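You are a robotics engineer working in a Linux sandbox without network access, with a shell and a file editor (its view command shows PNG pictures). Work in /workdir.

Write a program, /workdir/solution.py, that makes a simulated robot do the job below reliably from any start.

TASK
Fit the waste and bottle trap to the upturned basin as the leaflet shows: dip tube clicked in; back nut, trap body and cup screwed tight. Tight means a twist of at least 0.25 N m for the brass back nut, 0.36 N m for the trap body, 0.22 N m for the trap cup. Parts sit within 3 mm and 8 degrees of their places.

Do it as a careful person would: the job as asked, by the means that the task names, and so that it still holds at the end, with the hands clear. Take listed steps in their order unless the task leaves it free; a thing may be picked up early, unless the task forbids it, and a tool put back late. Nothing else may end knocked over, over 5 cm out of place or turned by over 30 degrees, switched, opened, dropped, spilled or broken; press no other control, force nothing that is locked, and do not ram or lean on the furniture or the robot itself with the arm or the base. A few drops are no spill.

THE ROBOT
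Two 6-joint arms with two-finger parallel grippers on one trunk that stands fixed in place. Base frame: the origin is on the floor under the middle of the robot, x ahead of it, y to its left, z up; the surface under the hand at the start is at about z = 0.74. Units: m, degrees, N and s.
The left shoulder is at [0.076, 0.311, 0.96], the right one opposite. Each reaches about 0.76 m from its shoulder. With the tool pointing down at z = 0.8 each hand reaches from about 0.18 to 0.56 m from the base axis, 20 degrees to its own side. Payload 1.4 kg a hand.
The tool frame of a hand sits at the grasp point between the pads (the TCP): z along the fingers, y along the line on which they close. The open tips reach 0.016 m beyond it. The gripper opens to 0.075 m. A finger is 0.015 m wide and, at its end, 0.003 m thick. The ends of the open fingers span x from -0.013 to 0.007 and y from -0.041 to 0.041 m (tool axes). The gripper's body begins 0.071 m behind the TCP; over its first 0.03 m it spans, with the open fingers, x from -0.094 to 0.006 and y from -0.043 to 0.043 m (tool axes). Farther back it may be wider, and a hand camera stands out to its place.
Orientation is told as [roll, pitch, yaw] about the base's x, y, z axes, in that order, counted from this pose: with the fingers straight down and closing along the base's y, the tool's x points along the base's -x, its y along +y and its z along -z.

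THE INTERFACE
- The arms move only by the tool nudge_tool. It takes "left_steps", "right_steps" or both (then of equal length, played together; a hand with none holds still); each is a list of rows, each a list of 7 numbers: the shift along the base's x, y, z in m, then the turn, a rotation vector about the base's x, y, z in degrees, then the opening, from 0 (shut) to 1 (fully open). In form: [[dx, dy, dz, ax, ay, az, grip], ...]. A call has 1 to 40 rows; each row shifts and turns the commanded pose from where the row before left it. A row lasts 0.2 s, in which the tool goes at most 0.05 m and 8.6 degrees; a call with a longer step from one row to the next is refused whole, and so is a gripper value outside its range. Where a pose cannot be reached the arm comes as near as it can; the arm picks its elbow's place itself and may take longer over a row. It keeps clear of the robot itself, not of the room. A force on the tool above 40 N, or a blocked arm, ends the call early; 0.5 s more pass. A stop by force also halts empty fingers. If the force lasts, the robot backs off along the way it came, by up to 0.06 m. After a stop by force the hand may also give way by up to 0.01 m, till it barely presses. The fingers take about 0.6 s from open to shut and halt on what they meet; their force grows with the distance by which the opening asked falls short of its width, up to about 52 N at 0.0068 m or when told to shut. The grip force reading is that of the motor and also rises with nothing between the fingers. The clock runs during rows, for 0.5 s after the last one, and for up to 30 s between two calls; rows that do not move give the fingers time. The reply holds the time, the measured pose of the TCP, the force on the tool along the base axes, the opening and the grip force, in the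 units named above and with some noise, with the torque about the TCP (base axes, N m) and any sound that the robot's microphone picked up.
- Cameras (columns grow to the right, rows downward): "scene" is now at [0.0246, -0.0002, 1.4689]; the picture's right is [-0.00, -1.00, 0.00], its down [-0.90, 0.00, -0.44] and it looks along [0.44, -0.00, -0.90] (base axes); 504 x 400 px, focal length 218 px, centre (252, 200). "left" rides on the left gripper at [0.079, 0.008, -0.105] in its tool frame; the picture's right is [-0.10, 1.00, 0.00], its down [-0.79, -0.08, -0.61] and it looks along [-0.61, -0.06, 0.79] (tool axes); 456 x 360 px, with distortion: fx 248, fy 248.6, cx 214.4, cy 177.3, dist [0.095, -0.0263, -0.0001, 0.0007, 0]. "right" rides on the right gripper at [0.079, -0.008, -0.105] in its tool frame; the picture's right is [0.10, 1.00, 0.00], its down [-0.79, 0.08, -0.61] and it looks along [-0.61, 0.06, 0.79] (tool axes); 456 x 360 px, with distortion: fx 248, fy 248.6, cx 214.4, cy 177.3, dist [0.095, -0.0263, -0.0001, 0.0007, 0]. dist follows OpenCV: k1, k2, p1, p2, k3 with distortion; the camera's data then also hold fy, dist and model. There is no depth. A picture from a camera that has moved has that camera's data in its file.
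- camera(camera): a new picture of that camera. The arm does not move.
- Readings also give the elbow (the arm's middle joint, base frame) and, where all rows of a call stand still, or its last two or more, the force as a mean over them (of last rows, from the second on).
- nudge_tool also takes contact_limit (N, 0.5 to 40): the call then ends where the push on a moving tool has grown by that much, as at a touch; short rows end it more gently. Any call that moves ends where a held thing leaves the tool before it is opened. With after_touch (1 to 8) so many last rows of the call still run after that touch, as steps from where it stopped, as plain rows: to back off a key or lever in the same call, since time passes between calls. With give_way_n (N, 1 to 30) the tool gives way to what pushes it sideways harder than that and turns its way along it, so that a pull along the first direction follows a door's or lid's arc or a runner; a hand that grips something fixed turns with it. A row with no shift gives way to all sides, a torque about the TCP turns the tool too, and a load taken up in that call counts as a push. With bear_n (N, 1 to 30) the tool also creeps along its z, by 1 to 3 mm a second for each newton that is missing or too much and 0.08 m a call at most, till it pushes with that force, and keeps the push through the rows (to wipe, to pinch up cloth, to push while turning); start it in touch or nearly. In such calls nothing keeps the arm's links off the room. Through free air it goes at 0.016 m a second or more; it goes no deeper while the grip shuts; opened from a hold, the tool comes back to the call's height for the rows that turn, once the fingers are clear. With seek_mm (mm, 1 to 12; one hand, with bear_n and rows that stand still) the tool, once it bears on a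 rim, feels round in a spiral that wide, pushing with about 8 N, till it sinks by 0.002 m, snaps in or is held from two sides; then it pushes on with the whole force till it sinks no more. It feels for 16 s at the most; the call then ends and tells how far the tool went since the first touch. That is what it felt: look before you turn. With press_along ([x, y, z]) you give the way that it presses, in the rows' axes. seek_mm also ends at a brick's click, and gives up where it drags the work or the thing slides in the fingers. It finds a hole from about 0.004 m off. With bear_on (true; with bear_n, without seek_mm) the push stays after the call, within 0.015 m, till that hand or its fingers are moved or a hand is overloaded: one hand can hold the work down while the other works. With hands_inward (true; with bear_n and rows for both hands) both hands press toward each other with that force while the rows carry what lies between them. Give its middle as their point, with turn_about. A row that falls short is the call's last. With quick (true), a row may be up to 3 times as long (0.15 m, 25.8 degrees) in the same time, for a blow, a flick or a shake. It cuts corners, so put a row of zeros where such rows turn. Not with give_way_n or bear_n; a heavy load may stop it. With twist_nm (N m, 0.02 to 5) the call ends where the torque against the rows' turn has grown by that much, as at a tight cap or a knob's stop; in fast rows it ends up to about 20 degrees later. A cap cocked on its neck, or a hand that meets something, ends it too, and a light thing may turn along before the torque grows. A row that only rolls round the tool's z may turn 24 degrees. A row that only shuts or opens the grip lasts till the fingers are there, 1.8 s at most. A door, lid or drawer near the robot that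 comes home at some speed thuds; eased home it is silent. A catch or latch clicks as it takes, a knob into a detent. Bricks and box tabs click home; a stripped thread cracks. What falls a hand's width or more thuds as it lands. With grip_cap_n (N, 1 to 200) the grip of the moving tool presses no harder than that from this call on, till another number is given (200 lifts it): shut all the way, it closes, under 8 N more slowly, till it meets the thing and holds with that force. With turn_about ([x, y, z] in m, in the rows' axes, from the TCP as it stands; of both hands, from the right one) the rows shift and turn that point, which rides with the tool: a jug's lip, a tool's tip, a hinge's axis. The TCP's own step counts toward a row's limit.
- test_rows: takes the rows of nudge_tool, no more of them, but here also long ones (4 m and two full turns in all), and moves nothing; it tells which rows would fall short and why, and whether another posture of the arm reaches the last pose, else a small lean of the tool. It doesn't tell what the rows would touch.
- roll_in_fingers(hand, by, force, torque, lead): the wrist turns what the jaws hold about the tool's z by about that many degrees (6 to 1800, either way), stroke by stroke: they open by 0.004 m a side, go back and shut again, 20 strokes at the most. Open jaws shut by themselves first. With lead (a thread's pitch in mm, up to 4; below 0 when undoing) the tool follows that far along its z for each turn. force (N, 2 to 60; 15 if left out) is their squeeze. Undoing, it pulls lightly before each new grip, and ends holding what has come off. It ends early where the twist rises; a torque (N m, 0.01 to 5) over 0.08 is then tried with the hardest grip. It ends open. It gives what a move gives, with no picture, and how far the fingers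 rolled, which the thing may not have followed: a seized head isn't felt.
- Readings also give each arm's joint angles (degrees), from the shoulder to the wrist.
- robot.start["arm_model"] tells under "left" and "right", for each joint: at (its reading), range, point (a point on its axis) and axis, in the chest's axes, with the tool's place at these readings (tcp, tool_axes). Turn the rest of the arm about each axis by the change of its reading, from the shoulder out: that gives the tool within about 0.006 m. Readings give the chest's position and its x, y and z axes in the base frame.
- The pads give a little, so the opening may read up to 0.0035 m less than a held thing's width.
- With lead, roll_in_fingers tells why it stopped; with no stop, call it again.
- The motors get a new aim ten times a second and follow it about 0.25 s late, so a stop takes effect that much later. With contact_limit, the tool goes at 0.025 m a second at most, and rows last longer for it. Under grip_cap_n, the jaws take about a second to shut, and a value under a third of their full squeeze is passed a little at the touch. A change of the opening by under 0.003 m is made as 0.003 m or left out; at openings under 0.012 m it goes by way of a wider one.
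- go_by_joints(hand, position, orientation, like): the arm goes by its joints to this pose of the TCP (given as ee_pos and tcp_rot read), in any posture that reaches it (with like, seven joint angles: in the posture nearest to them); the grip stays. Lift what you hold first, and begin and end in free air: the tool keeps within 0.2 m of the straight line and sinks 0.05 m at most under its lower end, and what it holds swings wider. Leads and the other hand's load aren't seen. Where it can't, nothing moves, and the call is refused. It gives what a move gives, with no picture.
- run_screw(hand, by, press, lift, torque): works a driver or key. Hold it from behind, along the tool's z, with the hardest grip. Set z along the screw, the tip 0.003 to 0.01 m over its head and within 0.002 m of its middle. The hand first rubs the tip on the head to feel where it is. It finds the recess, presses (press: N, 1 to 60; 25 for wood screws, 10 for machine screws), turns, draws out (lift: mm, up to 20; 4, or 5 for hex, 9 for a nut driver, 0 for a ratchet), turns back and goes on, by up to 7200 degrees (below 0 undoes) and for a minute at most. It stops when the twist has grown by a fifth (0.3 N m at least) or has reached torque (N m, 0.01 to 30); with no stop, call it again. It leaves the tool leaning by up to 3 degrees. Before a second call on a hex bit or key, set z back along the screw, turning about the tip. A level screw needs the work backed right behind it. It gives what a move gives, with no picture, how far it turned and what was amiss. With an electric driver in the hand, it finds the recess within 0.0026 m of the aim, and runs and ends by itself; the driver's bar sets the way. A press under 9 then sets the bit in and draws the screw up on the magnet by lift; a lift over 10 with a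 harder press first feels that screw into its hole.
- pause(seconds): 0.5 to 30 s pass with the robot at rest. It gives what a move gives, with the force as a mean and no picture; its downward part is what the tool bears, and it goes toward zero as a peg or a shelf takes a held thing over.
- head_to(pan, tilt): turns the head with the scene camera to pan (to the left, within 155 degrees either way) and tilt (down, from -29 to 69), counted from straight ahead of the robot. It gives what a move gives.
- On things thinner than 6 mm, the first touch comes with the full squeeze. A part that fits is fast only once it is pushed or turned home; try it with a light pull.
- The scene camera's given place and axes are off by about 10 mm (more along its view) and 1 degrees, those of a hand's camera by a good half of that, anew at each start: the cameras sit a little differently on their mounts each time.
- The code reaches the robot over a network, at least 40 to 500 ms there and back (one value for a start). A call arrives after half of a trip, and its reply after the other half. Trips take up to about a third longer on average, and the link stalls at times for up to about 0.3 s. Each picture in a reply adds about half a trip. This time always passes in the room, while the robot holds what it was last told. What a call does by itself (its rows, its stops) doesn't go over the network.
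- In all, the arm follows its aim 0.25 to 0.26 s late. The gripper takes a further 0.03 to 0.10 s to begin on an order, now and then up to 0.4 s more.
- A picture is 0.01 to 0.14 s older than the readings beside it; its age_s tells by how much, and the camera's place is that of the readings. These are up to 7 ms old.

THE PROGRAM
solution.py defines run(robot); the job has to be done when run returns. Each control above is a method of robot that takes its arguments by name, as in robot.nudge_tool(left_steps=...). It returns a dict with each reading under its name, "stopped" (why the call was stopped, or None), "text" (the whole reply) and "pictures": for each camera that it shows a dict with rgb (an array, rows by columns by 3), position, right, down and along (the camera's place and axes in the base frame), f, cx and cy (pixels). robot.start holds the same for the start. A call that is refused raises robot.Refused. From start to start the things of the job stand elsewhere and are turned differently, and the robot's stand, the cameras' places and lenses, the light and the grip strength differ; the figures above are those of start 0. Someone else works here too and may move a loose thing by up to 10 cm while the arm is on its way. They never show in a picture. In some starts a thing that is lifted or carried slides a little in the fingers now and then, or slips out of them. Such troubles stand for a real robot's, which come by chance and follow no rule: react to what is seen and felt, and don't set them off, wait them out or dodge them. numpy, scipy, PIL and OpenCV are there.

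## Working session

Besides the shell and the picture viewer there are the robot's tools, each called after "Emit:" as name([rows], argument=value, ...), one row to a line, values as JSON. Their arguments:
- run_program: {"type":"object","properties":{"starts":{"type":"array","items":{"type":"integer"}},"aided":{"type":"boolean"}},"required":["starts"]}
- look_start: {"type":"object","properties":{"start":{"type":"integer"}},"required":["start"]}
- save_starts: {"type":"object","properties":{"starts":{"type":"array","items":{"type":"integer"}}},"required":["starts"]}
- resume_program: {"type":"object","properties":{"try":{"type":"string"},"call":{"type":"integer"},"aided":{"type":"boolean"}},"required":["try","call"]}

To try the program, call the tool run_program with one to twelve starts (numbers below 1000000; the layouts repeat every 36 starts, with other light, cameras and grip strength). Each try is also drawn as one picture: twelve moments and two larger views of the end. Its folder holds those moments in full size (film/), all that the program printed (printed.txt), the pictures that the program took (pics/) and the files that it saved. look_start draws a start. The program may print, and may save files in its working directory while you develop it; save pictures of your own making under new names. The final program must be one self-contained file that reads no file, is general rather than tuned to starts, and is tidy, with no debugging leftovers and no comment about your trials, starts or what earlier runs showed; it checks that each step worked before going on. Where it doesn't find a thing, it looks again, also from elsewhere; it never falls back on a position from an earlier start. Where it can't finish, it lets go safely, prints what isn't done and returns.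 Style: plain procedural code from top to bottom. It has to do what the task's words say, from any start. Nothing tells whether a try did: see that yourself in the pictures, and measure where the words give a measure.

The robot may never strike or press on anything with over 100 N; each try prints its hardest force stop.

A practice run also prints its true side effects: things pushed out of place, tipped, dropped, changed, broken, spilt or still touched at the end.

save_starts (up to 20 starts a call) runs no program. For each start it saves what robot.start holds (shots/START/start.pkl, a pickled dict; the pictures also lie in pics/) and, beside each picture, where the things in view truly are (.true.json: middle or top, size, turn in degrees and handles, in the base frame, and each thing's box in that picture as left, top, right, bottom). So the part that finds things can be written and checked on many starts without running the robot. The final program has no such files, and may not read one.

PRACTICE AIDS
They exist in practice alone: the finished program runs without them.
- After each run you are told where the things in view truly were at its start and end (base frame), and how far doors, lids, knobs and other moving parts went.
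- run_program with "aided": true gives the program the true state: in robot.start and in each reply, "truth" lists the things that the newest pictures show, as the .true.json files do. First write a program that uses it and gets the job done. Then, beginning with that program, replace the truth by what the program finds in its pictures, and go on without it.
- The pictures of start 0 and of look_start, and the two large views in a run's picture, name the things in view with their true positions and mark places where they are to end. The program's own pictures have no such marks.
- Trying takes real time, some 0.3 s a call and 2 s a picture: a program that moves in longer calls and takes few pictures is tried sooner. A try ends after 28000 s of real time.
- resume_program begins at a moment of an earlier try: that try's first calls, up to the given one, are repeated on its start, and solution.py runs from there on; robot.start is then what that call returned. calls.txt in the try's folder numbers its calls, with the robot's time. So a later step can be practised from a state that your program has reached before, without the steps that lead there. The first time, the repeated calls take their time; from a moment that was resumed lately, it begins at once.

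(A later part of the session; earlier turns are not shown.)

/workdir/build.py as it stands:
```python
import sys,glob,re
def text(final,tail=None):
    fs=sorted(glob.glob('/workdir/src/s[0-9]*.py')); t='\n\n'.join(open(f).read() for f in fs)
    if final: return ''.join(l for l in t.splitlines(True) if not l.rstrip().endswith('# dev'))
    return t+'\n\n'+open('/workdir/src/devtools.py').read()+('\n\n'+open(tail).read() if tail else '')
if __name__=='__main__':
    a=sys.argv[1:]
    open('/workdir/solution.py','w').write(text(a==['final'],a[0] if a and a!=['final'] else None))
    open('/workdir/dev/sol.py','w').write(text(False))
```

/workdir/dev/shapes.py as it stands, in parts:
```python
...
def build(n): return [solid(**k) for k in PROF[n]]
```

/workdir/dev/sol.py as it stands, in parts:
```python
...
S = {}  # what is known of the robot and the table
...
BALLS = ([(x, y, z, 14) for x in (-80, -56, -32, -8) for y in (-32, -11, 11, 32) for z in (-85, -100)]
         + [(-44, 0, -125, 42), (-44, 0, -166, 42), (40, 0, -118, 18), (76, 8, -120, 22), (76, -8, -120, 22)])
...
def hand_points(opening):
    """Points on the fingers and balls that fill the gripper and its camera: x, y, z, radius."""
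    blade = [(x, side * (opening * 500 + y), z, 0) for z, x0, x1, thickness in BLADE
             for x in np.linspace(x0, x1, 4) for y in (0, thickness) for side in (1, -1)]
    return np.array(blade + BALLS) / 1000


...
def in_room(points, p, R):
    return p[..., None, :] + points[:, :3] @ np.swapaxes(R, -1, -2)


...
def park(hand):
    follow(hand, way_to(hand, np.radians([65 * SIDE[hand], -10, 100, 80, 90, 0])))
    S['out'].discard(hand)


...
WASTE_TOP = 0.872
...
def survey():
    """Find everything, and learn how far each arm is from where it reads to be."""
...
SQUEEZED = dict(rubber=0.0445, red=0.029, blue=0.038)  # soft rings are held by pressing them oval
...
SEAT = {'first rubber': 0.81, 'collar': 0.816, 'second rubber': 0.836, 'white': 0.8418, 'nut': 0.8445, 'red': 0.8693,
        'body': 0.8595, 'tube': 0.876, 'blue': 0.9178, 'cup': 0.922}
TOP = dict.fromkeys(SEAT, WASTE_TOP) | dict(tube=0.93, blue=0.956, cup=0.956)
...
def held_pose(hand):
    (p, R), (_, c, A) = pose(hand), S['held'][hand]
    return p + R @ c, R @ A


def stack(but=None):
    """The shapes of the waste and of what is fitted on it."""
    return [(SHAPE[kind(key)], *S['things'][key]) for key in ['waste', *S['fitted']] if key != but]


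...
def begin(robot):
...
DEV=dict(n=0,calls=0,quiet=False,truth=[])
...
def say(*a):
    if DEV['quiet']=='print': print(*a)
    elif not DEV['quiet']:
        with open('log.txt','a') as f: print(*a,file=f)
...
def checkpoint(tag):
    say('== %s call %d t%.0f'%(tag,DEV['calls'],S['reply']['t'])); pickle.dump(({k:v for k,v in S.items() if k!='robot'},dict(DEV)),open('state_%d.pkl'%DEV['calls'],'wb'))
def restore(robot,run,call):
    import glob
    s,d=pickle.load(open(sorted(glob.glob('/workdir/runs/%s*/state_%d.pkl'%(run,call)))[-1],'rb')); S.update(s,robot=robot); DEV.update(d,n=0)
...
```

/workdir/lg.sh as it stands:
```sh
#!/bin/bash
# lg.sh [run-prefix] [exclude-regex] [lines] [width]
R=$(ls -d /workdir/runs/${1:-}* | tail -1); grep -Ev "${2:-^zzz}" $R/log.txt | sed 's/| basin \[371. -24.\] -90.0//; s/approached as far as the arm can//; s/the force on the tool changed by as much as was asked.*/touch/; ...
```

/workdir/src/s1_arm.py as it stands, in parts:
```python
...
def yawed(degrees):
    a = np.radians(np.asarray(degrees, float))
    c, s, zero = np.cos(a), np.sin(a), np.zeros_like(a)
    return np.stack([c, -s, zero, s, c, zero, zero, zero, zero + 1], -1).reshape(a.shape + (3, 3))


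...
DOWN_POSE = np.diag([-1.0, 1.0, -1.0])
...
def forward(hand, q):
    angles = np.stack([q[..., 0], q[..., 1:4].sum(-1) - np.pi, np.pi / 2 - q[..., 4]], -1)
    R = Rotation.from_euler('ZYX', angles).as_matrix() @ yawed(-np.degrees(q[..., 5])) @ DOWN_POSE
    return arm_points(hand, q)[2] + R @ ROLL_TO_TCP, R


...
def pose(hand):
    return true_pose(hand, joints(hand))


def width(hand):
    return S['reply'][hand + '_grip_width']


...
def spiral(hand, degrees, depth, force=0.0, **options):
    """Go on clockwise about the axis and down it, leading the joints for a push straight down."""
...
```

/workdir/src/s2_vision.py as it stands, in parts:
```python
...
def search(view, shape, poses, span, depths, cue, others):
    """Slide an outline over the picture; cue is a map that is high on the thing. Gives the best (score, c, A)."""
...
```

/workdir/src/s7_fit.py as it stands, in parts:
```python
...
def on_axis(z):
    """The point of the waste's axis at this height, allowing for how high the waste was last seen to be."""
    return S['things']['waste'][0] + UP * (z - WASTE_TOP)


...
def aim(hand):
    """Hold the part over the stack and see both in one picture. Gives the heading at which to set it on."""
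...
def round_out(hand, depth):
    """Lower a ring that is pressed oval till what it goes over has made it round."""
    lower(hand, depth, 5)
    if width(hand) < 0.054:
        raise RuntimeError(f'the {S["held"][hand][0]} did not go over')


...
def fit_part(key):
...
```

```bash
cd /workdir && cat src/s7_fit.py src/s9_run.py src/devtools.py dev/t3.py
```

```text
# ---------------------------------------------------------------- fitting

SHOULDER_TOP = 0.856  # where the waste's wide thread begins
THREAD_START = dict(nut=0.8545, body=0.8685, cup=0.93)
PITCH = 0.0024
TIGHT = dict(nut=0.25, body=0.36, cup=0.22)
TWIST_AIM = dict(nut=0.5, body=0.6, cup=0.42)


def on_axis(z):
    """The point of the waste's axis at this height, allowing for how high the waste was last seen to be."""
    return S['things']['waste'][0] + UP * (z - WASTE_TOP)


def sight_stack(view, span):
    """Find the waste's axis again: by its bore, or by the trap body once that is on."""
    if 'body' not in S['fitted']:
        return sight_waste(view, span)
    fit = locate(view, 'body', [S['things']['body']], span, (0.015, [2, 2, 5]), stack('body'))
    say('  stack', view['n'], '%.2f' % fit['match'], mm(fit['c'] - S['things']['body'][0]), 'lean %.1f' % lean_of(fit['A'][:, 2]))  # dev
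    if fit['match'] < 0.35 or fit['seen'] < 40:
        return False
    note_axis(view, fit['c'] + fit['A'][:, 2] * 0.06, SEAT['body'] + 0.06, fit['match'] + 0.3, fit['A'][:, 2])
    return True


def find_stack_again(hand):
    say(' find stack again')  # dev
    for reach, side in ((0.26, 0), (0.26, 50), (0.3, -50)):
        view = look_at(hand, S['things']['waste'][0], reach, side, 30)
        if view and sight_stack(without_load(view), 0.12):
            return
    raise RuntimeError('the waste was not found again')


def without_load(view):
    if view['hand'] not in S['held']:
        return view
    _, c, A = S['held'][view['hand']]
    covered = shadow(view, held_shape(view['hand']), view['p'] + view['R'] @ c, view['R'] @ A)
    return dict(view, free=view['free'] * (1 - cv2.dilate(covered, np.ones((5, 5)))))


def viewpoint(hand, heading):
    """A pose close over the stack from which the camera sees its top past the held part."""
    key, c, A = S['held'][hand]
    back, rise = combine(np.arange(0, 0.071, 0.01), np.arange(0.024, 0.07, 0.01))
    p, R = tool_over((c, A), on_axis(TOP[key] + rise) - back[:, None] * yawed(heading)[:, 0], heading)
    R, spokes = np.tile(R, (len(p), 1, 1)), yawed(np.arange(0, 360, 30))[..., 0]
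    rims = [(0.029, 0.93), (0.029, 0.9)] if 'body' in S['fitted'] else [(0.017, WASTE_TOP)]
    target = (np.vstack([on_axis(z) + r * spokes for r, z in rims]) - p[:, None]) @ R[0]
    eye, axes = S['mount'][hand]
    sight_lines = eye + (target - eye)[..., None, :] * np.linspace(0.3, 0.98, 50)[:, None]
    hidden = distance(held_shape(hand), c, A, sight_lines).min(-1) < 0.002
    v = (target - eye) @ axes.T
    hidden |= v[..., 1] / v[..., 2] < -0.6
    slant = lean_of(unit(target.mean(1) - eye) @ R[0].T)
    best = (20 * hidden.mean(1) + 30 * (back + rise) + 0.15 * (slant - 52).clip(0) + posture_cost(hand, p, R, (0,))).argmin()
    return p[best], R[best]


def aim(hand):
    """Hold the part over the stack and see both in one picture. Gives the heading at which to set it on."""
    for _ in range(5):
        before = S['things']['waste'][0]
        heading = bearing(hand, before) + HEADING
        move_to(hand, *viewpoint(hand, heading))
        view = look(hand)
        tipped = check_held(hand, view)
        if not sight_stack(without_load(view), 0.025):
            find_stack_again(hand)
        elif apart(before, S['things']['waste'][0]) < 0.008 and tipped < 8:
            return heading
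    raise RuntimeError('the waste does not stay where it is seen')


def line_up(hand, heading, height, straight=0.0, inward=0.0):
    """Bring the held part's foot to the axis at this height."""
    foot = on_axis(height) - inward * yawed(heading)[:, 0]
    p, R = tool_over(S['held'][hand][1:], foot, heading)
    come_to(hand, p, R, foot, straight, stroke(hand, p + UP * 0.009, R, foot, max(0, straight - 0.009)), 0.0008)
    S['touched'] += 1
    spy(hand, 'lined')  # dev


def lower(hand, depth, degrees=10):
    """Carry the held part down the axis; where it does not go, take it back up."""
    spiral(hand, degrees, depth)
    say('    lowered, held up %.1f w %.1f' % (held_up_by(hand) * 1e3, width(hand) * 1e3))  # dev
    if held_up_by(hand) > 0.0035:
        raise RuntimeError(f'the {S["held"][hand][0]} does not go down')


def round_out(hand, depth):
    """Lower a ring that is pressed oval till what it goes over has made it round."""
    lower(hand, depth, 5)
    if width(hand) < 0.054:
        raise RuntimeError(f'the {S["held"][hand][0]} did not go over')


def slide_on(hand, key):
    """Washers and the collar are carried all the way down: dropped, they would jam."""
    name = kind(key)
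    line_up(hand, aim(hand), WASTE_TOP + 0.003)
    (round_out if name in SQUEEZED else lower)(hand, 0.012)
    lower(hand, WASTE_TOP - 0.009 - SHOULDER_TOP + 0.007)
    if check_held(hand) > 10:
        raise RuntimeError(f'the {key} caught on the waste')
    lowest = in_room(hand_points(width(hand))[:-len(BALLS)], *pose(hand))[:, 2].min()
    spiral(hand, 10, max(0, min(lowest, held_pose(hand)[0][2]) - on_axis(SEAT[key] + 0.001)[2]))
    spy(hand, 'down')  # dev
    let_go(hand, 0.07)


def lay_red(hand):
    """The red washer is laid on the waste's top, then pushed to the middle with the fingers."""
    heading = aim(hand)
    _, c, A = S['held'][hand]
    tilt = np.degrees(np.arctan2(-A[0, 2], -A[2, 2]))
    line_up(hand, heading, WASTE_TOP + 0.007)
    lowest = in_room(hand_points(width(hand))[:-len(BALLS)], *pose(hand))[:, 2].min()
    spiral(hand, 0, min(lowest, held_pose(hand)[0][2]) - on_axis(WASTE_TOP + 0.0005)[2])
    let_go(hand, 0.01)
    centre_red(hand, tilt)


def centre_red(hand, tilt):
    S['grip'][hand], foot = 0.062 / OPEN, on_axis(SEAT['red'])
    spy(hand, 'red', 'red')  # dev
    for side in (1, -1):
        headings = bearing(hand, foot) + side * np.arange(45, 0, -5)
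        p, R = pinch_pose('red', foot, headings, tilt, -0.005)
        best = (posture_cost(hand, p, R, (0, 0.03)).clip(0, 99) + np.arange(len(p)) / 2).argmin()
        go(hand, p[best] + UP * 0.03, R[best])
        come_to(hand, p[best], R[best], foot, 0.008, stroke(hand, p[best] + UP * 0.012, R[best], foot), 0.0015)
        set_grip(hand, 0, 6, 8)
        set_grip(hand, 0.062)
        lift(hand, 0.03)


def click_tube(hand):
    line_up(hand, aim(hand), SEAT['tube'] + 0.013, 0.042)
    lower(hand, 0.01)
    set_grip(hand, 0, 35)
    for force in (14, 20, 26, 32):
        spiral(hand, 0, 0.001, force)
        say('    push', force, S['reply'][hand + '_contact_force'], '%.1f' % (held_up_by(hand) * 1e3), mm(held_pose(hand)[0] - on_axis(SEAT['tube'])))  # dev
        if 'snap' in S['heard'] or 'click' in S['heard']:
            spiral(hand, 0, -0.002)
            return let_go(hand, 0.05)
    spiral(hand, 0, -0.002)
    raise RuntimeError('the tube did not click in')


def seat_blue(hand):
    """The blue ring goes over the tube, which makes it round, and then over the body's upper thread."""
    heading = aim(hand)
    line_up(hand, heading, TOP['blue'] + 0.003)
    round_out(hand, 0.014)
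    set_grip(hand, SQUEEZED['blue'], 45)
    for inward in (0.001, 0.002, 0.0):
        view = look(hand)
        check_held(hand, view)
        sight_stack(without_load(view), 0.006)
        lowest = in_room(hand_points(width(hand))[:-len(BALLS)], *pose(hand))[:, 2].min()
        under = max(0, held_pose(hand)[0][2] - lowest)
        line_up(hand, heading, TOP['tube'] + under + 0.002, 0.0, inward)
        spiral(hand, 12, TOP['tube'] + under + 0.002 - SEAT['blue'] - 0.002)
        spy(hand, 'blue %.1f' % (held_up_by(hand) * 1e3))  # dev
        if held_up_by(hand) < 0.004 and check_held(hand) < 8:
            return let_go(hand, 0.06)
        spiral(hand, -12, -0.02)
    raise RuntimeError('the blue ring does not go over the thread')


def start_thread(hand, key):
    """Set a threaded part on its thread and turn it, pressing, till a light pull does not lift it."""
    heading = aim(hand)
    height = WASTE_TOP + 0.003 if key != 'cup' else THREAD_START[key] + 0.004
    line_up(hand, heading, height, 0.01 * (key == 'cup'))
    spiral(hand, 12, height - THREAD_START[key] + 0.001, 2)
    spy(hand, 'on %.1f' % (held_up_by(hand) * 1e3))  # dev
    line, turns = S['line'], np.arange(5, 66, 5)
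    spiral(hand, turns[:max(1, np.cumprod(ease(hand, *helix(line['p'], line['R'], line['axis'], -turns, 0 * turns)) > 4).sum())][-1], 0.0005, 5)
    down = pose(hand)[0][2]
    spiral(hand, 0, -0.012)
    say('    pulled up %.1f' % ((pose(hand)[0][2] - down) * 1e3))  # dev
    if pose(hand)[0][2] - down > 0.0045:
        raise RuntimeError(f'the {key} did not catch its thread')
    spiral(hand, 0, 0.01)
    let_go(hand, 0.04)
    S['things'][key] = on_axis(THREAD_START[key] - 0.0005), yawed(yaw_of(S['things'][key][1][:, 0]))


def screwing_posture(key, hand_in_use):
    """The hand and tilt that give long strokes round the axis, with the first and the last heading."""
    foot, found = on_axis(SEAT[key]), []
    for hand in SIDE:
        headings = bearing(hand, foot) + np.arange(85, -86, -5)
        for tilt in range(5, 56, 5):
            p, R = pinch_pose(key, foot, headings, tilt, TIPS[key][0])
            good = np.min([ease(hand, p + UP * rise, R) for rise in (0, 0.045)], 0) > 5
            good &= room(hand, solve(hand, p, R), hand_points(OPEN), [key, 'waste', *S['fitted']])[0] > 0.012
            first, last = 17 - np.cumprod(good[17::-1]).sum() + 1, 17 + np.cumprod(good[17:]).sum() - 1
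            span = headings[first] - headings[last]
            if span >= 75:
                cost = (150 - min(span, 150)) / 12 + ((tilt - 15) / 10) ** 2 + 2 * (hand != hand_in_use)
                degrees = (120 if span >= 135 else 60) if key == 'nut' else min(120, span - 20)
                end = (headings[first] + headings[last] - degrees) / 2 + min(5, (span - degrees) / 2 - 2)
                found.append((cost, hand, tilt, end + degrees, end))
    if not found:
        raise RuntimeError(f'no hand can turn the {key}')
    say(' screwing', key, '%.1f %s tilt %d from %d to %d' % min(found))  # dev
    return min(found)[1:]


def sight_screwed(view, key):
    """Follow a part that is on its thread: where its axis is, how far down it is and how it is turned."""
    c, A = S['things'][key]
    poses = [(c, A @ yawed(yaw)) for yaw in ((0, -15, 15) if key == 'body' else (0,))]
    fit = locate(view, key, poses, 0.01, (0.004, [1, 1, 6]), stack(), (0.97, 1, 1.03))
    off = middle_of(key, fit['c'], fit['A']) - middle_of(key, c, A)
    say('    sight', view['n'], '%.2f' % fit['match'], mm(off), 'z %.1f' % (c[2] * 1e3), true_rel(key, c[2])) if DEV.get('offs') or fit['match'] < 0.4 or np.linalg.norm(off) > 0.003 else None  # dev
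    if fit['match'] < 0.3:
        return False
    set_axis(S['things']['waste'][0] + at_height(off, 0))
    S['things'][key] = c + off * [1, 1, 0.5], yawed(yaw_of(fit['A'][:, 0])) if key == 'body' else A
    return True


def regrasp(hand, key, tilt, heading, bias):
    """Come down round a part on the axis and shut the fingers on it."""
    for _ in range(4):
        c = S['things'][key][0]
        p, R = pinch_pose(key, c, heading, tilt, TIPS[key][0] + 0.001)
        come_to(hand, p, R, c, HEIGHT[key] - TIPS[key][0], bias, 0.0018)
        bias = S['line']['bias']
        if not sight_screwed(look(hand), key):
            lift(hand, 0.05)
            find_stack_again(hand)
        elif np.linalg.norm((S['things'][key][0] - c) * [1, 1, 2]) < 0.003:
            S['line'].update(axis=S['things'][key][0], p=p + S['things'][key][0] - c)
            if close_on(hand, key, ACROSS[key]):
                return bias
    raise RuntimeError(f'the fingers keep missing the {key}')


def tighten(hand, key, free):
    """Inch on while the twist rises. free is what it reads on the running thread."""
    set_grip(hand, 0, 45)
    twists = []
    for step in range(12):
        spiral(hand, 2.5, 0)
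        twists.append(twist(hand) - free)
        if twists[-1] > TWIST_AIM[key] or step >= 5 and twists[-1] < 0.15:
            break
    say('    twist', 'free %.2f' % free, *['%.2f' % t for t in twists])  # dev
    return twists[-1] > 1.4 * TIGHT[key]


def screw(key, hand):
    hand, tilt, first, last = screwing_posture(key, hand)
    S['grip'][hand], bias, free, turned = opening_for(ACROSS[key]) / OPEN, None, [], 0
    while turned < 6 * 360:
        c, A = S['things'][key]
        heading = first - ((first + 10 - yaw_of(A[:, 0]) - 30) % 60 - 10) * (key == 'nut')
        p, R = pinch_pose(key, c, heading, tilt, TIPS[key][0])
        if bias is None:
            move_to(hand, p + UP * 0.04, R)
            sight_screwed(look(hand), key)
            p, R = pinch_pose(key, S['things'][key][0], heading, tilt, TIPS[key][0])
            bias = stroke(hand, p + UP * 0.015, R, c)
        else:
            back = np.linspace(0, 1, 16)[1:]
            follow(hand, solve(hand, *helix(*pose(hand), c, back * (heading - heading_of(pose(hand)[1])), (back * 0.08).clip(0, 0.02))), rest=0)
        bias = regrasp(hand, key, tilt, heading, bias)
        c, A = held_pose(hand)
        began = heading_of(pose(hand)[1])
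        through = spiral(hand, heading - last, PITCH * (heading - last) / 360, twist_nm=0.3, rest=2)
        rest = np.median(free) if free else 0.1
        tight = (not through or twist(hand) > rest + 0.15) and tighten(hand, key, rest)
        free += [twist(hand)] * through
        degrees = wrap(began - heading_of(pose(hand)[1]))
        turned += max(degrees, 20)
        let_go(hand, 0)
        S['things'][key] = c - UP * PITCH * degrees / 360, yawed(yaw_of(A[:, 0]) - degrees)
        if tight:
            say('  tight after %d z %.1f' % (turned, c[2] * 1e3), 'free', *['%.2f' % f for f in free])  # dev
            return lift(hand, 0.05)
    lift(hand, 0.05)
    raise RuntimeError(f'the {key} does not come tight')


def seated(key):
    """Look whether a part sits in its place."""
    name, foot = kind(key), on_axis(SEAT[key])
    poses = [(foot, yawed(yaw)) for yaw in range(0, SYMMETRY[name] or 1, 15)]
    for hand, side in zip(sorted(S['out']) * 3, (50, -45, 0)):
        view = look_at(hand, foot + UP * HEIGHT[name], 0.15, side, 50)
        if not view:
            continue
        fit = locate(view, name, poses, 0.012, (0.008, 5), stack(), (0.96, 1, 1.04))
        if key not in ('body', 'cup') and sight_stack(view, 0.015):
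            fit['c'] = placed(view)['p'] + placed(view)['R'] @ view['R'].T @ (fit['c'] - view['p'])
        off = fit['c'] - on_axis(SEAT[key])
        good = fit['match'] > 0.3 and colour_fits(view, name, fit) and abs(off[2]) < 0.004 and lean_of(fit['A'][:, 2]) < 8
        say(' seated', key, view['n'], good, '%.2f' % fit['match'], mm(off), 'lean %.1f' % lean_of(fit['A'][:, 2]), true_rel(name, SEAT[key]), fit.get('dbg2') if not good else '')  # dev
        if good:
            S['things'][key] = on_axis(SEAT[key]), yawed(yaw_of(fit['A'][:, 0]))
            return True
    return False


def fit_part(key):
    hand = take(key)
    if key in THREAD_START:
        start_thread(hand, key)
        screw(key, hand)
    elif key == 'red':
        lay_red(hand)
    elif key == 'tube':
        click_tube(hand)
    elif key == 'blue':
        seat_blue(hand)
    else:
        slide_on(hand, key)
    if not seated(key):
        raise RuntimeError(f'the {key} does not sit in its place')
    S['fitted'].append(key)
# ---------------------------------------------------------------- the job

def begin(robot):
    S.clear()
    S.update(robot=robot, reply=robot.start, out=set(SIDE), things={}, held={}, sightings=[], fitted=[], visit=0, touched=0, surveyed=False, aim={}, lead={}, grip={}, mount={},
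             errors={hand: np.zeros(12) for hand in SIDE}, board=(UP * 0.5, np.eye(3)),
             clutter=[(np.zeros(GRID.shape[:2]), WASTE_TOP)])
    S['told mount'] = {}
    for hand in SIDE:
        view, (p, R) = make_view(robot.start['pictures'][hand]), read_pose(hand)
        S['aim'][hand], S['lead'][hand], S['grip'][hand] = joints(hand), np.zeros(6), 1.0
        S['told mount'][hand] = (view['eye'] - p) @ R, view['axes'] @ R
        S['mount'][hand] = find_mount(hand, [view])
import pickle,os,time
np.set_printoptions(precision=4,suppress=True,linewidth=170)
DEV=dict(n=0,calls=0,quiet=False,truth=[])
SH={'upturned steel basin':'basin','brass back nut':'nut','grey overflow collar':'collar','trap body':'body','grey dip tube':'tube','trap cup':'cup','white plastic washer':'white','small red washer':'red','blue sealing ring':'blue','thick rubber washer':'rubber','washer board':'board'}
def say(*a):
    if DEV['quiet']=='print': print(*a)
    elif not DEV['quiet']:
        with open('log.txt','a') as f: print(*a,file=f)
def mm(v): return '['+' '.join('%.1f'%x for x in np.ravel(v)*1e3)+']'
STD=('stops so far','t:','left_','right_','chest','head pan','left joints','right joints')
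def note(r):
    if DEV.get('dump'):
        with open('replies.pkl','ab') as f: pickle.dump(({h:(S['aim'][h],joints(h),r[h+'_contact_force'],r[h+'_wrist_torque']) for h in SIDE},r['stopped']),f)
    DEV['calls']+=1; x=' | '.join(l for l in r['text'].split('\n') if l and not l.startswith(STD))
    if x not in('','done','ok'): say('   !! c%d'%DEV['calls'],x.replace('; the commanded pose is now the measured one','').replace('the torque grew by the amount asked','twist')[:200])
def keep_picture(view,reply):
    DEV['n']+=1; DEV['calls']+=1; view['n']=DEV['n']; h=view.get('hand','scene')
    if 'truth' in reply: DEV['truth']=reply['truth']
    pickle.dump(dict(pic=reply['pictures'][h],truth=reply.get('truth'),tag='',hand=h,q=view.get('q'),width=width(h) if h in SIDE else 0,state={k:S.get(k) for k in('mount','errors','things','held','board','axis','fitted')}),open('v%03d.pkl'%DEV['n'],'wb'))
def show_fit(view,name,fit):
    if DEV['quiet']: return
    with open('fits.pkl','ab') as f: pickle.dump((view['n'],name,fit['c'],fit['A'],fit['match'],*fit['dbg']),f)
def tr(name,near=None):
    c=[t for t in DEV['truth'] if SH.get(t['name'])==name]
    if near is not None: c.sort(key=lambda t:np.linalg.norm(np.array(t['centre'])-near))
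    return c[0] if c else None
def true_rel(name,z):
    b=tr('basin')
    if b is None: return ''
    t=tr(name,np.r_[b['centre'][:2],z])
    return '' if t is None else '{%s t%d y%d}'%(' '.join('%.0f'%x for x in (np.array(t['centre'])-np.array(b['centre'])*[1,1,0])*1e3),t['tilt'],t['yaw'])
def checkpoint(tag):
    say('== %s call %d t%.0f'%(tag,DEV['calls'],S['reply']['t'])); pickle.dump(({k:v for k,v in S.items() if k!='robot'},dict(DEV)),open('state_%d.pkl'%DEV['calls'],'wb'))
def restore(robot,run,call):
    import glob
    s,d=pickle.load(open(sorted(glob.glob('/workdir/runs/%s*/state_%d.pkl'%(run,call)))[-1],'rb')); S.update(s,robot=robot); DEV.update(d,n=0)
def load_view(run,n):
    import glob
    d=pickle.load(open(sorted(glob.glob('/workdir/runs/%s*/v%03d.pkl'%(run,n)))[-1],'rb')); S.update({k:v for k,v in d['state'].items() if v is not None}); DEV['truth']=d['truth'] or []
    v=dict(make_view(d['pic']),n=n,rgb=d['pic']['rgb'])
    return v if d['hand']=='scene' else mask_hand(placed(dict(v,hand=d['hand'],q=d['q'])),d['width'])
def true_off(key):
    name=kind(key)
    if key not in S['things']: return ''
    c,A=S['things'][key]; m=middle_of(name,c,A)+A[:,0]*dict(collar=0.0115,body=0.0145).get(name,0); t=tr(name,m)
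    return '' if t is None else '{off %s y%d/%d}'%(' '.join('%.0f'%x for x in (m-t['centre'])*1e3),t['yaw'],yaw_of(A[:,2 if is_lying(A) else 0]))
def spy(hand,tag,name=None):
    if not DEV['truth'] or not DEV.get('spy'): return
    look(hand); name=name or kind(S['held'][hand][0]); z=held_pose(hand)[0][2] if hand in S['held'] else 0.87
    say('    spy',DEV['n'],tag,true_rel(name,z),'foot %.1f'%(z*1e3))
def run(robot):
    DEV.update(spy=True,offs=False); begin(robot); survey()
    for key in SEAT:
        checkpoint(key); fit_part(key)
    for hand in sorted(S['out']): park(hand)
```

Emit:
run_program(starts=[35], aided=true)

```text
start 35: the program crashed; ended at 116 s after 39 calls; force stops 0; side effects: trap rubber1 is still touched; picture: runs/049_start35/film.png
truly, at the start (base frame, m): upturned steel basin middle [0.364, -0.079, 0.806], turned -177.0 degrees; thick rubber washer middle [0.33, 0.306, 0.757], turned -86.0 degrees; grey overflow collar middle [0.258, -0.29, 0.75], turned 87.0 degrees; thick rubber washer middle [0.343, 0.127, 0.757], turned -86.0 degrees; white plastic washer middle [0.336, 0.216, 0.755], turned -86.0 degrees; small red washer middle [0.432, 0.173, 0.755], turned -86.0 degrees; blue sealing ring middle [0.424, 0.273, 0.756], turned -86.0 degrees; brass back nut middle [0.276, -0.501, 0.745], turned -49.0 degrees; trap body middle [0.306, -0.385, 0.766], turned 179.0 degrees; grey dip tube middle [0.429, -0.564, 0.756], turned -142.0 degrees; trap cup middle [0.456, -0.352, 0.764], turned -154.0 degrees; washer board middle [0.382, 0.22, 0.747], turned -86.0 degrees
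truly, at the end (base frame, m): upturned steel basin middle [0.364, -0.079, 0.806], turned -177.0 degrees; thick rubber washer middle [0.33, 0.306, 0.757], turned -85.0 degrees; grey overflow collar middle [0.258, -0.29, 0.75], turned 87.0 degrees; thick rubber washer middle [0.346, 0.123, 0.804], turned -82.0 degrees; white plastic washer middle [0.337, 0.216, 0.755], turned -86.0 degrees; small red washer middle [0.433, 0.174, 0.755], turned -85.0 degrees; blue sealing ring middle [0.425, 0.273, 0.756], turned -85.0 degrees; brass back nut middle [0.276, -0.501, 0.745], turned -49.0 degrees; trap body middle [0.306, -0.385, 0.766], turned 179.0 degrees; grey dip tube middle [0.429, -0.564, 0.756], turned -142.0 degrees; trap cup middle [0.456, -0.352, 0.764], turned -154.0 degrees; washer board middle [0.383, 0.22, 0.747], turned -85.0 degrees; trap leaflet middle [0.683, 0.125, 0.873], turned -88.0 degrees; thread tape spool middle [0.35, 0.72, 0.748], turned -90.0 degrees
Traceback (most recent call last):
  File "solution.py", line 1890, in run
    checkpoint(key); fit_part(key)
                     ~~~~~~~~^^^^^
  File "solution.py", line 1814, in fit_part
    slide_on(hand, key)
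    ~~~~~~~~^^^^^^^^^^^
  File "solution.py", line 1592, in slide_on
    line_up(hand, aim(hand), WASTE_TOP + 0.003)
                  ~~~^^^^^^
  File "solution.py", line 1555, in aim
    move_to(hand, *viewpoint(hand, heading))
                   ~~~~~~~~~^^^^^^^^^^^^^^^
  File "solution.py", line 1536, in viewpoint
    p, R = tool_over((c, A), on_axis(TOP[key] + rise) - back[:, None] * yawed(heading)[:, 0], heading)
                             ~~~~~~~^^^^^^^^^^^^^^^^^
  File "solution.py", line 1500, in on_axis
    return S['things']['waste'][0] + UP * (z - WASTE_TOP)
                                     ~~~^~~~~~~~~~~~~~~~~
ValueError: operands could not be broadcast together with shapes (3,) (40,)
```

```bash
cd /workdir && sed -i 's|return S\[.things.\]\[.waste.\]\[0\] + UP \* (z - WASTE_TOP)|return S['"'things'"']['"'waste'"'][0] + UP * np.asarray(z - WASTE_TOP)[..., None]|' src/s7_fit.py && grep -n "np.asarray(z - WASTE" src/s7_fit.py
cat > mk.sh <<'EOF'
#!/bin/bash
# mk.sh RUN CALL  -> dev build resuming from that checkpoint ; mk.sh -> from the start
cd /workdir
cat > dev/t4.py <<EOT
def run(robot):
    import traceback
    try:
        if '$1': restore(robot,'$1',${2:-0})
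        else: begin(robot); survey()
        DEV.update(spy=True,offs=${OFFS:-False})
        for key in SEAT:
            if key not in S['fitted']: checkpoint(key); fit_part(key)
        checkpoint('end')
        for hand in sorted(S['out']): park(hand)
    except Exception as e:
        say('EXC',repr(e),*[f'{f.name}:{f.lineno}' for f in traceback.extract_tb(e.__traceback__)[1:]])
EOT
python3 build.py dev/t4.py
EOF
chmod +x mk.sh; ./lg.sh 049 'mount|waste [2-9] ' 40 130
```

```text
12:    return S['things']['waste'][0] + UP * np.asarray(z - WASTE_TOP)[..., None]
basin [376.0 -84.0 872.0] 1.98 board [385.2 212.1 740.0] 94 0.06
  seen 10 cup 0.81 1.00 raw z 744.3 lean 1.3 [464.2 -355.5 740.0] {off 8 -4 0 y-154/0}
  seen 11 body 0.77 1.00 raw z 769.3 lean 89.0 [326.7 -390.5 769.4] {off 7 -5 0 y179/89}
  seen 12 nut 0.61 0.99 raw z 749.4 lean 3.8 [282.1 -508.1 740.0] {off 6 -7 1 y-49/19}
  seen 13 tube 0.76 0.99 raw z 758.8 lean 88.7 [438.4 -570.0 756.0] {off 9 -6 0 y-142/129}
  seen 14 collar 0.71 0.83 raw z 738.8 lean 0.5 [264.3 -302.7 740.0] {off 8 -1 -0 y87/82}
== first rubber call 31 t89
 plan first rubber right cost 0/0 tilt 15 hd 14
  seen 15 first rubber 0.79 1.00 raw z 756.9 lean 1.5 [350.3 126.6 754.1] {off 7 -0 0 y-86/69}
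  seen 16 first rubber 0.79 1.00 raw z 754.1 lean 0.9 [350.8 123.7 753.7] {off 8 -3 -0 y-86/68}
  held 17 0.72 [-1.9 -0.3 0.9] tip 2.9 w 43.6 
39 115.7 s camera
    return S['things']['waste'][0] + UP * (z - WASTE_TOP)
                                     ~~~^~~~~~~~~~~~~~~~~
ValueError: operands could not be broadcast together with shapes (3,) (40,) 
```

```bash
cd /workdir && ./mk.sh 049 31 && sed -n 29,33p runs/049_start35/calls.txt | cut -c1-100
```

```text
29 84.3 s camera
30 89.0 s nudge_tool
31 89.3 s camera
32 98.1 s nudge_tool
33 98.5 s camera
```

Emit:
resume_program(try="049_start35", call=31, aided=true)

```text
start 35: the program ran to its end; ended at 159 s after 19 calls; force stops 0; side effects: trap basin is still touched; trap rubber1 is still touched; picture: runs/050_start35/film.png
truly, at the start (base frame, m): upturned steel basin middle [0.364, -0.079, 0.806], turned -177.0 degrees; thick rubber washer middle [0.33, 0.306, 0.757], turned -86.0 degrees; grey overflow collar middle [0.258, -0.29, 0.75], turned 87.0 degrees; thick rubber washer middle [0.343, 0.127, 0.757], turned -86.0 degrees; white plastic washer middle [0.336, 0.216, 0.755], turned -86.0 degrees; small red washer middle [0.432, 0.173, 0.755], turned -86.0 degrees; blue sealing ring middle [0.424, 0.273, 0.756], turned -86.0 degrees; brass back nut middle [0.276, -0.501, 0.745], turned -49.0 degrees; trap body middle [0.306, -0.385, 0.766], turned 179.0 degrees; grey dip tube middle [0.429, -0.564, 0.756], turned -142.0 degrees; trap cup middle [0.456, -0.352, 0.764], turned -154.0 degrees; washer board middle [0.382, 0.22, 0.747], turned -86.0 degrees
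truly, at the end (base frame, m): upturned steel basin middle [0.364, -0.079, 0.806], turned -177.0 degrees; thick rubber washer middle [0.33, 0.306, 0.757], turned -85.0 degrees; grey overflow collar middle [0.258, -0.29, 0.75], turned 87.0 degrees; thick rubber washer middle [0.366, -0.085, 0.879], turned -98.0 degrees; white plastic washer middle [0.337, 0.216, 0.755], turned -86.0 degrees; small red washer middle [0.433, 0.174, 0.755], turned -85.0 degrees; blue sealing ring middle [0.425, 0.273, 0.756], turned -85.0 degrees; trap body middle [0.306, -0.385, 0.766], turned 179.0 degrees; trap cup middle [0.456, -0.352, 0.764], turned -154.0 degrees; washer board middle [0.383, 0.22, 0.747], turned -85.0 degrees; trap leaflet middle [0.683, 0.125, 0.873], turned -88.0 degrees; thread tape spool middle [0.35, 0.72, 0.748], turned -90.0 degrees
```

```bash
cd /workdir && ./lg.sh '' 'zzz' 70 150
```

```text
== first rubber call 31 t89
 plan first rubber right cost 0/0 tilt 15 hd 14
  seen 1 first rubber 0.77 1.00 raw z 757.0 lean 1.7 [350.0 126.4 754.1] {off 7 -1 0 y-86/69}
  seen 2 first rubber 0.78 1.00 raw z 754.0 lean 0.9 [350.8 123.7 753.7] {off 8 -3 -0 y-86/68}
    OFF [1.5 0.3 1.0]
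  held 3 0.76 [-5.2 -0.2 -1.4] tip 2.2 w 43.6 
  held 4 0.67 [0.3 -0.0 -0.5] tip 0.7 w 43.6 
  waste 4 right 1.00 [371.7 -79.8 870.1] [371.2 -81.3 872.0]
    OFF [0.8 -2.9 1.5]
    spy 5 lined {2 -6 879 t2 y-98} foot 877.1
EXC ValueError('Expected `angles` to be at most 2-dimensional with width equal to number of axes specified, got (5, 6, 3) for shape') fit_part:1814 sl
50 158.9 s camera
```

```bash
cd /workdir && cat dev/show.py | head -40; python3 dev/show.py 050 3 1.0 400 3 4 5r; cat runs/050_start35/calls.txt | tail -20 | cut -c1-80
```

```text
# show.py run cols scale half n1 n2 ... : pictures with fits (upright); half=0 -> whole picture
import sys,pickle,cv2,numpy as np,os,glob
run=sorted(glob.glob('/workdir/runs/'+sys.argv[1]+'*'))[-1];cols=int(sys.argv[2]);sc=float(sys.argv[3]);hw=int(sys.argv[4]);F=[]
if os.path.exists(run+'/fits.pkl'):
    with open(run+'/fits.pkl','rb') as f:
        while True:
            try:F.append(pickle.load(f))
            except EOFError:break
ims=[]
for a in sys.argv[5:]:
    raw=a.endswith('r');n=int(a.rstrip('r'));d=pickle.load(open(run+'/v%03d.pkl'%n,'rb'))
    im=cv2.resize(d['pic']['rgb'][:,:,::-1],None,fx=sc,fy=sc,interpolation=cv2.INTER_CUBIC);im=(255*(im/255.)**0.8).astype(np.uint8);mid=np.array([214,160.]);txt='%d %s'%(n,d['tag'])
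    for k,name,c,A,fit,px,w in F:
        if k==n and len(px):
            mid=px.mean(0);txt+=' %s %.2f'%(name,fit)
            for p,u in zip(px,w):
                if abs(p).max()<2000 and not raw: cv2.circle(im,tuple(np.round(((p+0.5)*sc-0.5)*8).astype(int)),7 if sc>1.6 else 4,(0,255,0) if u>0.25 else (0,0,255),-1,cv2.LINE_AA,3)
    if hw:
        x=int(np.clip(mid[0],0,455)*sc);y=int(np.clip(mid[1],0,359)*sc);h=int(hw*sc);im=cv2.copyMakeBorder(im,h,h,h,h,0)[y:y+2*h,x:x+2*h]
    if d['hand']!='scene': im=im[::-1,::-1].copy()
    cv2.putText(im,txt,(3,14),0,0.45,(0,255,255),1);ims.append(im)
ims=[cv2.resize(i,ims[0].shape[1::-1]) for i in ims]
while len(ims)%cols: ims.append(ims[0]*0)
cv2.imwrite('/workdir/dev/z.png',np.vstack([np.hstack(ims[i:i+cols]) for i in range(0,len(ims),cols)]))
31 89.3 s camera
32 97.7 s nudge_tool
33 98.0 s camera
34 102.5 s nudge_tool
35 102.8 s camera
36 107.9 s nudge_tool
37 113.3 s nudge_tool
38 118.8 s nudge_tool
39 123.8 s nudge_tool
40 128.1 s nudge_tool
41 131.1 s nudge_tool
42 131.4 s camera
43 135.6 s nudge_tool
44 135.9 s camera
45 140.7 s nudge_tool
46 145.1 s nudge_tool
47 149.5 s nudge_tool
48 154.2 s nudge_tool
49 158.6 s nudge_tool
50 158.9 s camera
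```

View /workdir/dev/z.png

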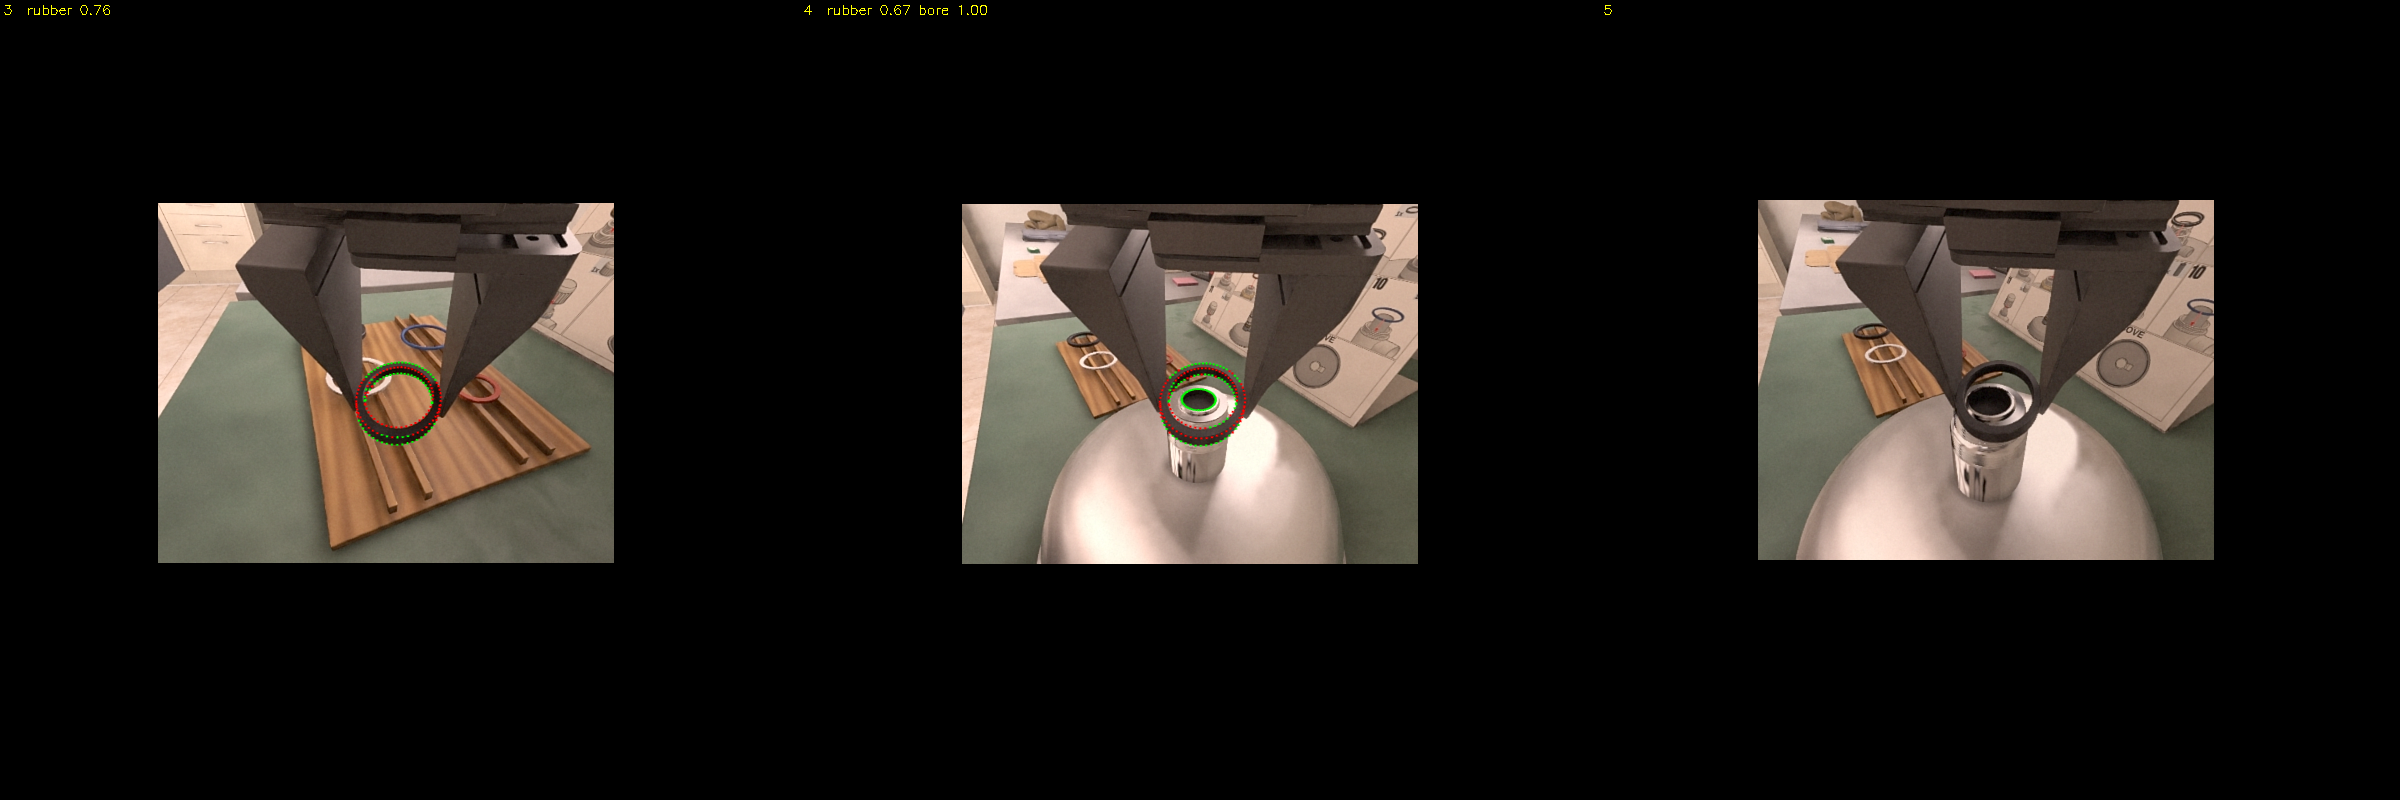

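```bash
cd /workdir && python3 - <<'EOF'
import re
def sub(f,a,b,n=1):
    s=open(f).read(); assert a in s,(f,a); open(f,'w').write(s.replace(a,b) if n==0 else s.replace(a,b,n))
sub('src/s1_arm.py',"""    angles = np.stack([q[..., 0], q[..., 1:4].sum(-1) - np.pi, np.pi / 2 - q[..., 4]], -1)
    R = Rotation.from_euler('ZYX', angles).as_matrix() @ yawed(-np.degrees(q[..., 5])) @ DOWN_POSE
""","""    angles = np.stack([q[..., 0], q[..., 1:4].sum(-1) - np.pi, np.pi / 2 - q[..., 4]], -1)
    R = Rotation.from_euler('ZYX', angles.reshape(-1, 3)).as_matrix().reshape(angles.shape + (3,))
    R = R @ yawed(-np.degrees(q[..., 5])) @ DOWN_POSE
""")
sub('src/s7_fit.py',"""def line_up(hand""",'''def tips_below(hand):
    """How far the fingertips reach below the foot of the part they hold."""
    tips = in_room(hand_points(width(hand))[:-len(BALLS)], *pose(hand))[:, 2].min()
    return max(0, held_pose(hand)[0][2] - tips)


def line_up(hand''')
sub('src/s7_fit.py',"""    line_up(hand, aim(hand), WASTE_TOP + 0.003)
    (round_out if name in SQUEEZED else lower)(hand, 0.012)
""","""    heading, under = aim(hand), tips_below(hand)
    line_up(hand, heading, WASTE_TOP + under + 0.003)
    (round_out if name in SQUEEZED else lower)(hand, under + 0.012)
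""")
sub('src/s7_fit.py',"""    lowest = in_room(hand_points(width(hand))[:-len(BALLS)], *pose(hand))[:, 2].min()
    spiral(hand, 10, max(0, min(lowest, held_pose(hand)[0][2]) - on_axis(SEAT[key] + 0.001)[2]))
""","""    spiral(hand, 10, max(0, held_pose(hand)[0][2] - tips_below(hand) - on_axis(SEAT[key] + 0.001)[2]))
""")
sub('src/s7_fit.py',"""    line_up(hand, heading, WASTE_TOP + 0.007)
    lowest = in_room(hand_points(width(hand))[:-len(BALLS)], *pose(hand))[:, 2].min()
    spiral(hand, 0, min(lowest, held_pose(hand)[0][2]) - on_axis(WASTE_TOP + 0.0005)[2])
""","""    line_up(hand, heading, WASTE_TOP + tips_below(hand) + 0.004)
    spiral(hand, 0, 0.0035)
""")
sub('src/s7_fit.py',"""        lowest = in_room(hand_points(width(hand))[:-len(BALLS)], *pose(hand))[:, 2].min()
        under = max(0, held_pose(hand)[0][2] - lowest)
""","""        under = tips_below(hand)
""")
sub('src/s7_fit.py',"""    line_up(hand, heading, TOP['blue'] + 0.003)
    round_out(hand, 0.014)
""","""    under = tips_below(hand)
    line_up(hand, heading, TOP['blue'] + under + 0.003)
    round_out(hand, under + 0.014)
""")
EOF
cat > dev/ed.py <<'EOF'
def sub(f,a,b,n=1):
    f='/workdir/src/'+f if '/' not in f else f
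    s=open(f).read(); assert a in s,(f,a[:80]); open(f,'w').write(s.replace(a,b) if n==0 else s.replace(a,b,n))
def cut(f,name,new):
    """replace a whole top-level def"""
    import re
    f='/workdir/src/'+f; s=open(f).read(); m=re.search(r'^def %s\(.*?(?=^\n\n(?=\S)|\Z)'%name,s,re.S|re.M); assert m,name
    open(f,'w').write(s[:m.start()]+(new.strip('\n')+'\n' if new else '')+s[m.end()+(0 if new else 2):])
EOF
OFFS=True ./mk.sh 049 31
```

```text
(no output)
```

Emit:
resume_program(try="049_start35", call=31, aided=true)

```text
start 35: the program ran to its end; ended at 305 s after 71 calls; force stops 0; side effects: trap rubber0 is still touched; picture: runs/051_start35/film.png
truly, at the start (base frame, m): upturned steel basin middle [0.364, -0.079, 0.806], turned -177.0 degrees; thick rubber washer middle [0.33, 0.306, 0.757], turned -86.0 degrees; grey overflow collar middle [0.258, -0.29, 0.75], turned 87.0 degrees; thick rubber washer middle [0.343, 0.127, 0.757], turned -86.0 degrees; white plastic washer middle [0.336, 0.216, 0.755], turned -86.0 degrees; small red washer middle [0.432, 0.173, 0.755], turned -86.0 degrees; blue sealing ring middle [0.424, 0.273, 0.756], turned -86.0 degrees; brass back nut middle [0.276, -0.501, 0.745], turned -49.0 degrees; trap body middle [0.306, -0.385, 0.766], turned 179.0 degrees; grey dip tube middle [0.429, -0.564, 0.756], turned -142.0 degrees; trap cup middle [0.456, -0.352, 0.764], turned -154.0 degrees; washer board middle [0.382, 0.22, 0.747], turned -86.0 degrees
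truly, at the end (base frame, m): upturned steel basin middle [0.364, -0.079, 0.806], turned -177.0 degrees; thick rubber washer middle [0.365, -0.08, 0.853], turned 162.0 degrees; grey overflow collar middle [0.37, -0.07, 0.826], turned 55.0 degrees; thick rubber washer middle [0.364, -0.079, 0.813], turned -123.0 degrees; white plastic washer middle [0.336, 0.216, 0.755], turned -86.0 degrees; brass back nut middle [0.276, -0.501, 0.745], turned -49.0 degrees; trap body middle [0.306, -0.385, 0.766], turned 179.0 degrees; grey dip tube middle [0.429, -0.564, 0.756], turned -142.0 degrees; trap cup middle [0.456, -0.352, 0.764], turned -154.0 degrees; washer board middle [0.382, 0.22, 0.747], turned -86.0 degrees; blue taped plastic pipe middle [0.368, -0.665, 0.792], turned -90.0 degrees; trap leaflet middle [0.683, 0.125, 0.873], turned -88.0 degrees; red taped copper pipe middle [0.368, -0.715, 0.792], turned -90.0 degrees; long copper pipe middle [0.432, -0.665, 0.804], turned -90.0 degrees; long plastic pipe middle [0.432, -0.715, 0.804], turned -90.0 degrees; grey blanking plug middle [0.368, -0.765, 0.769], turned -90.0 degrees
```

```bash
cd /workdir && ./lg.sh '' 'zzz' 90 170
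```

```text
== first rubber call 31 t89
 plan first rubber right cost 0/0 tilt 15 hd 14
  seen 1 first rubber 0.79 1.00 raw z 757.0 lean 1.5 [350.3 126.7 754.1] {off 7 -0 0 y-86/69}
  seen 2 first rubber 0.80 1.00 raw z 754.1 lean 0.9 [350.6 123.7 753.7] {off 8 -3 -0 y-86/68}
    off [0.8 0.3 1.8]
    off [0.1 0.9 1.4]
  held 3 0.68 [-3.9 -0.2 -0.9] tip 2.5 w 43.6 
  held 4 0.64 [-0.0 0.0 -0.0] tip 0.6 w 43.6 
  waste 4 right 1.00 [371.3 -79.8 870.1] [370.9 -81.2 871.9]
    off [-0.7 -0.3 -0.6]
    off [2.8 0.4 0.7]
    spy 5 lined {1 -2 883 t3 y-98} foot 880.7
    lowered, held up 0.4 w 57.6
    lowered, held up 1.3 w 58.0
  held 6 0.45 [0.5 0.6 4.5] tip 3.0 w 58.0 
    spy 7 down {0 -1 821 t1 y-123} foot 812.7
  waste 8 right 0.98 [371.0 -81.9 872.6] [371.1 -81.7 872.2]
 seated first rubber 8 True 0.79 [0.1 -0.1 0.3] lean 0.8 {0 0 813 t0 y-123} 
== collar call 57 t169
 plan collar right cost 1/1 tilt 15 hd 53
  seen 9 collar 0.67 0.86 raw z 739.8 lean 1.0 [264.0 -306.0 740.0] {off 7 -4 -0 y87/85}
  seen 10 collar 0.59 0.83 raw z 739.9 lean 0.9 [264.0 -305.5 740.1] {off 6 -4 0 y87/88}
  held 11 0.57 [-0.5 -0.2 -1.0] tip 0.6 w 57.2 
  held 12 0.61 [-0.4 -0.0 0.6] tip 0.8 w 57.2 
  waste 12 right 1.00 [372.4 -77.5 868.5] [370.7 -80.6 871.8]
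    off [1.4 -0.8 0.4]
    off [-0.2 1.0 -0.6]
    off [-0.4 -0.6 -1.0]
    off [1.2 0.1 0.9]
    OFF [1.2 0.1 0.9]
    spy 13 lined {2 13 884 t3 y85} foot 876.0
    lowered, held up 2.5 w 57.2
    lowered, held up 0.8 w 57.2
  held 14 0.60 [1.0 -0.0 0.1] tip 2.2 w 57.2 
    spy 15 down {7 10 827 t3 y55} foot 818.4
  waste 16 right 1.00 [371.6 -80.0 871.9] [371.6 -80.1 872.0]
 seated collar 16 True 0.68 [-0.9 -2.0 1.3] lean 0.8 {6 9 826 t0 y55} 
== second rubber call 82 t238
 plan second rubber left cost 1/1 tilt 20 hd 69
  seen 17 second rubber 0.86 1.00 raw z 755.3 lean 1.0 [337.0 299.7 754.0] {off 7 -6 0 y-86/70}
  seen 18 second rubber 0.76 1.00 raw z 754.6 lean 0.4 [337.5 298.1 753.9] {off 7 -8 -0 y-86/69}
    off [-1.0 -1.0 0.3]
  held 19 0.69 [-1.8 0.1 -1.4] tip 3.4 w 42.8 
  held 20 0.72 [0.6 0.1 -0.8] tip 0.3 w 42.8 
  waste 20 left 1.00 [373.4 -81.9 871.0] [372.8 -81.3 872.2]
    off [-0.0 0.5 -1.1]
    off [-0.4 1.6 -1.0]
    spy 21 lined {1 -3 880 t4 y175} foot 880.6
    lowered, held up -1.7 w 57.2
    lowered, held up 2.9 w 58.0
  held 22 0.28 [-4.6 0.8 0.8] tip 1.6 w 58.0 unseen
EXC RuntimeError('the second rubber slipped out of the fingers') fit_part:1820 slide_on:1603 check_held:1375
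102 304.2 s camera
```

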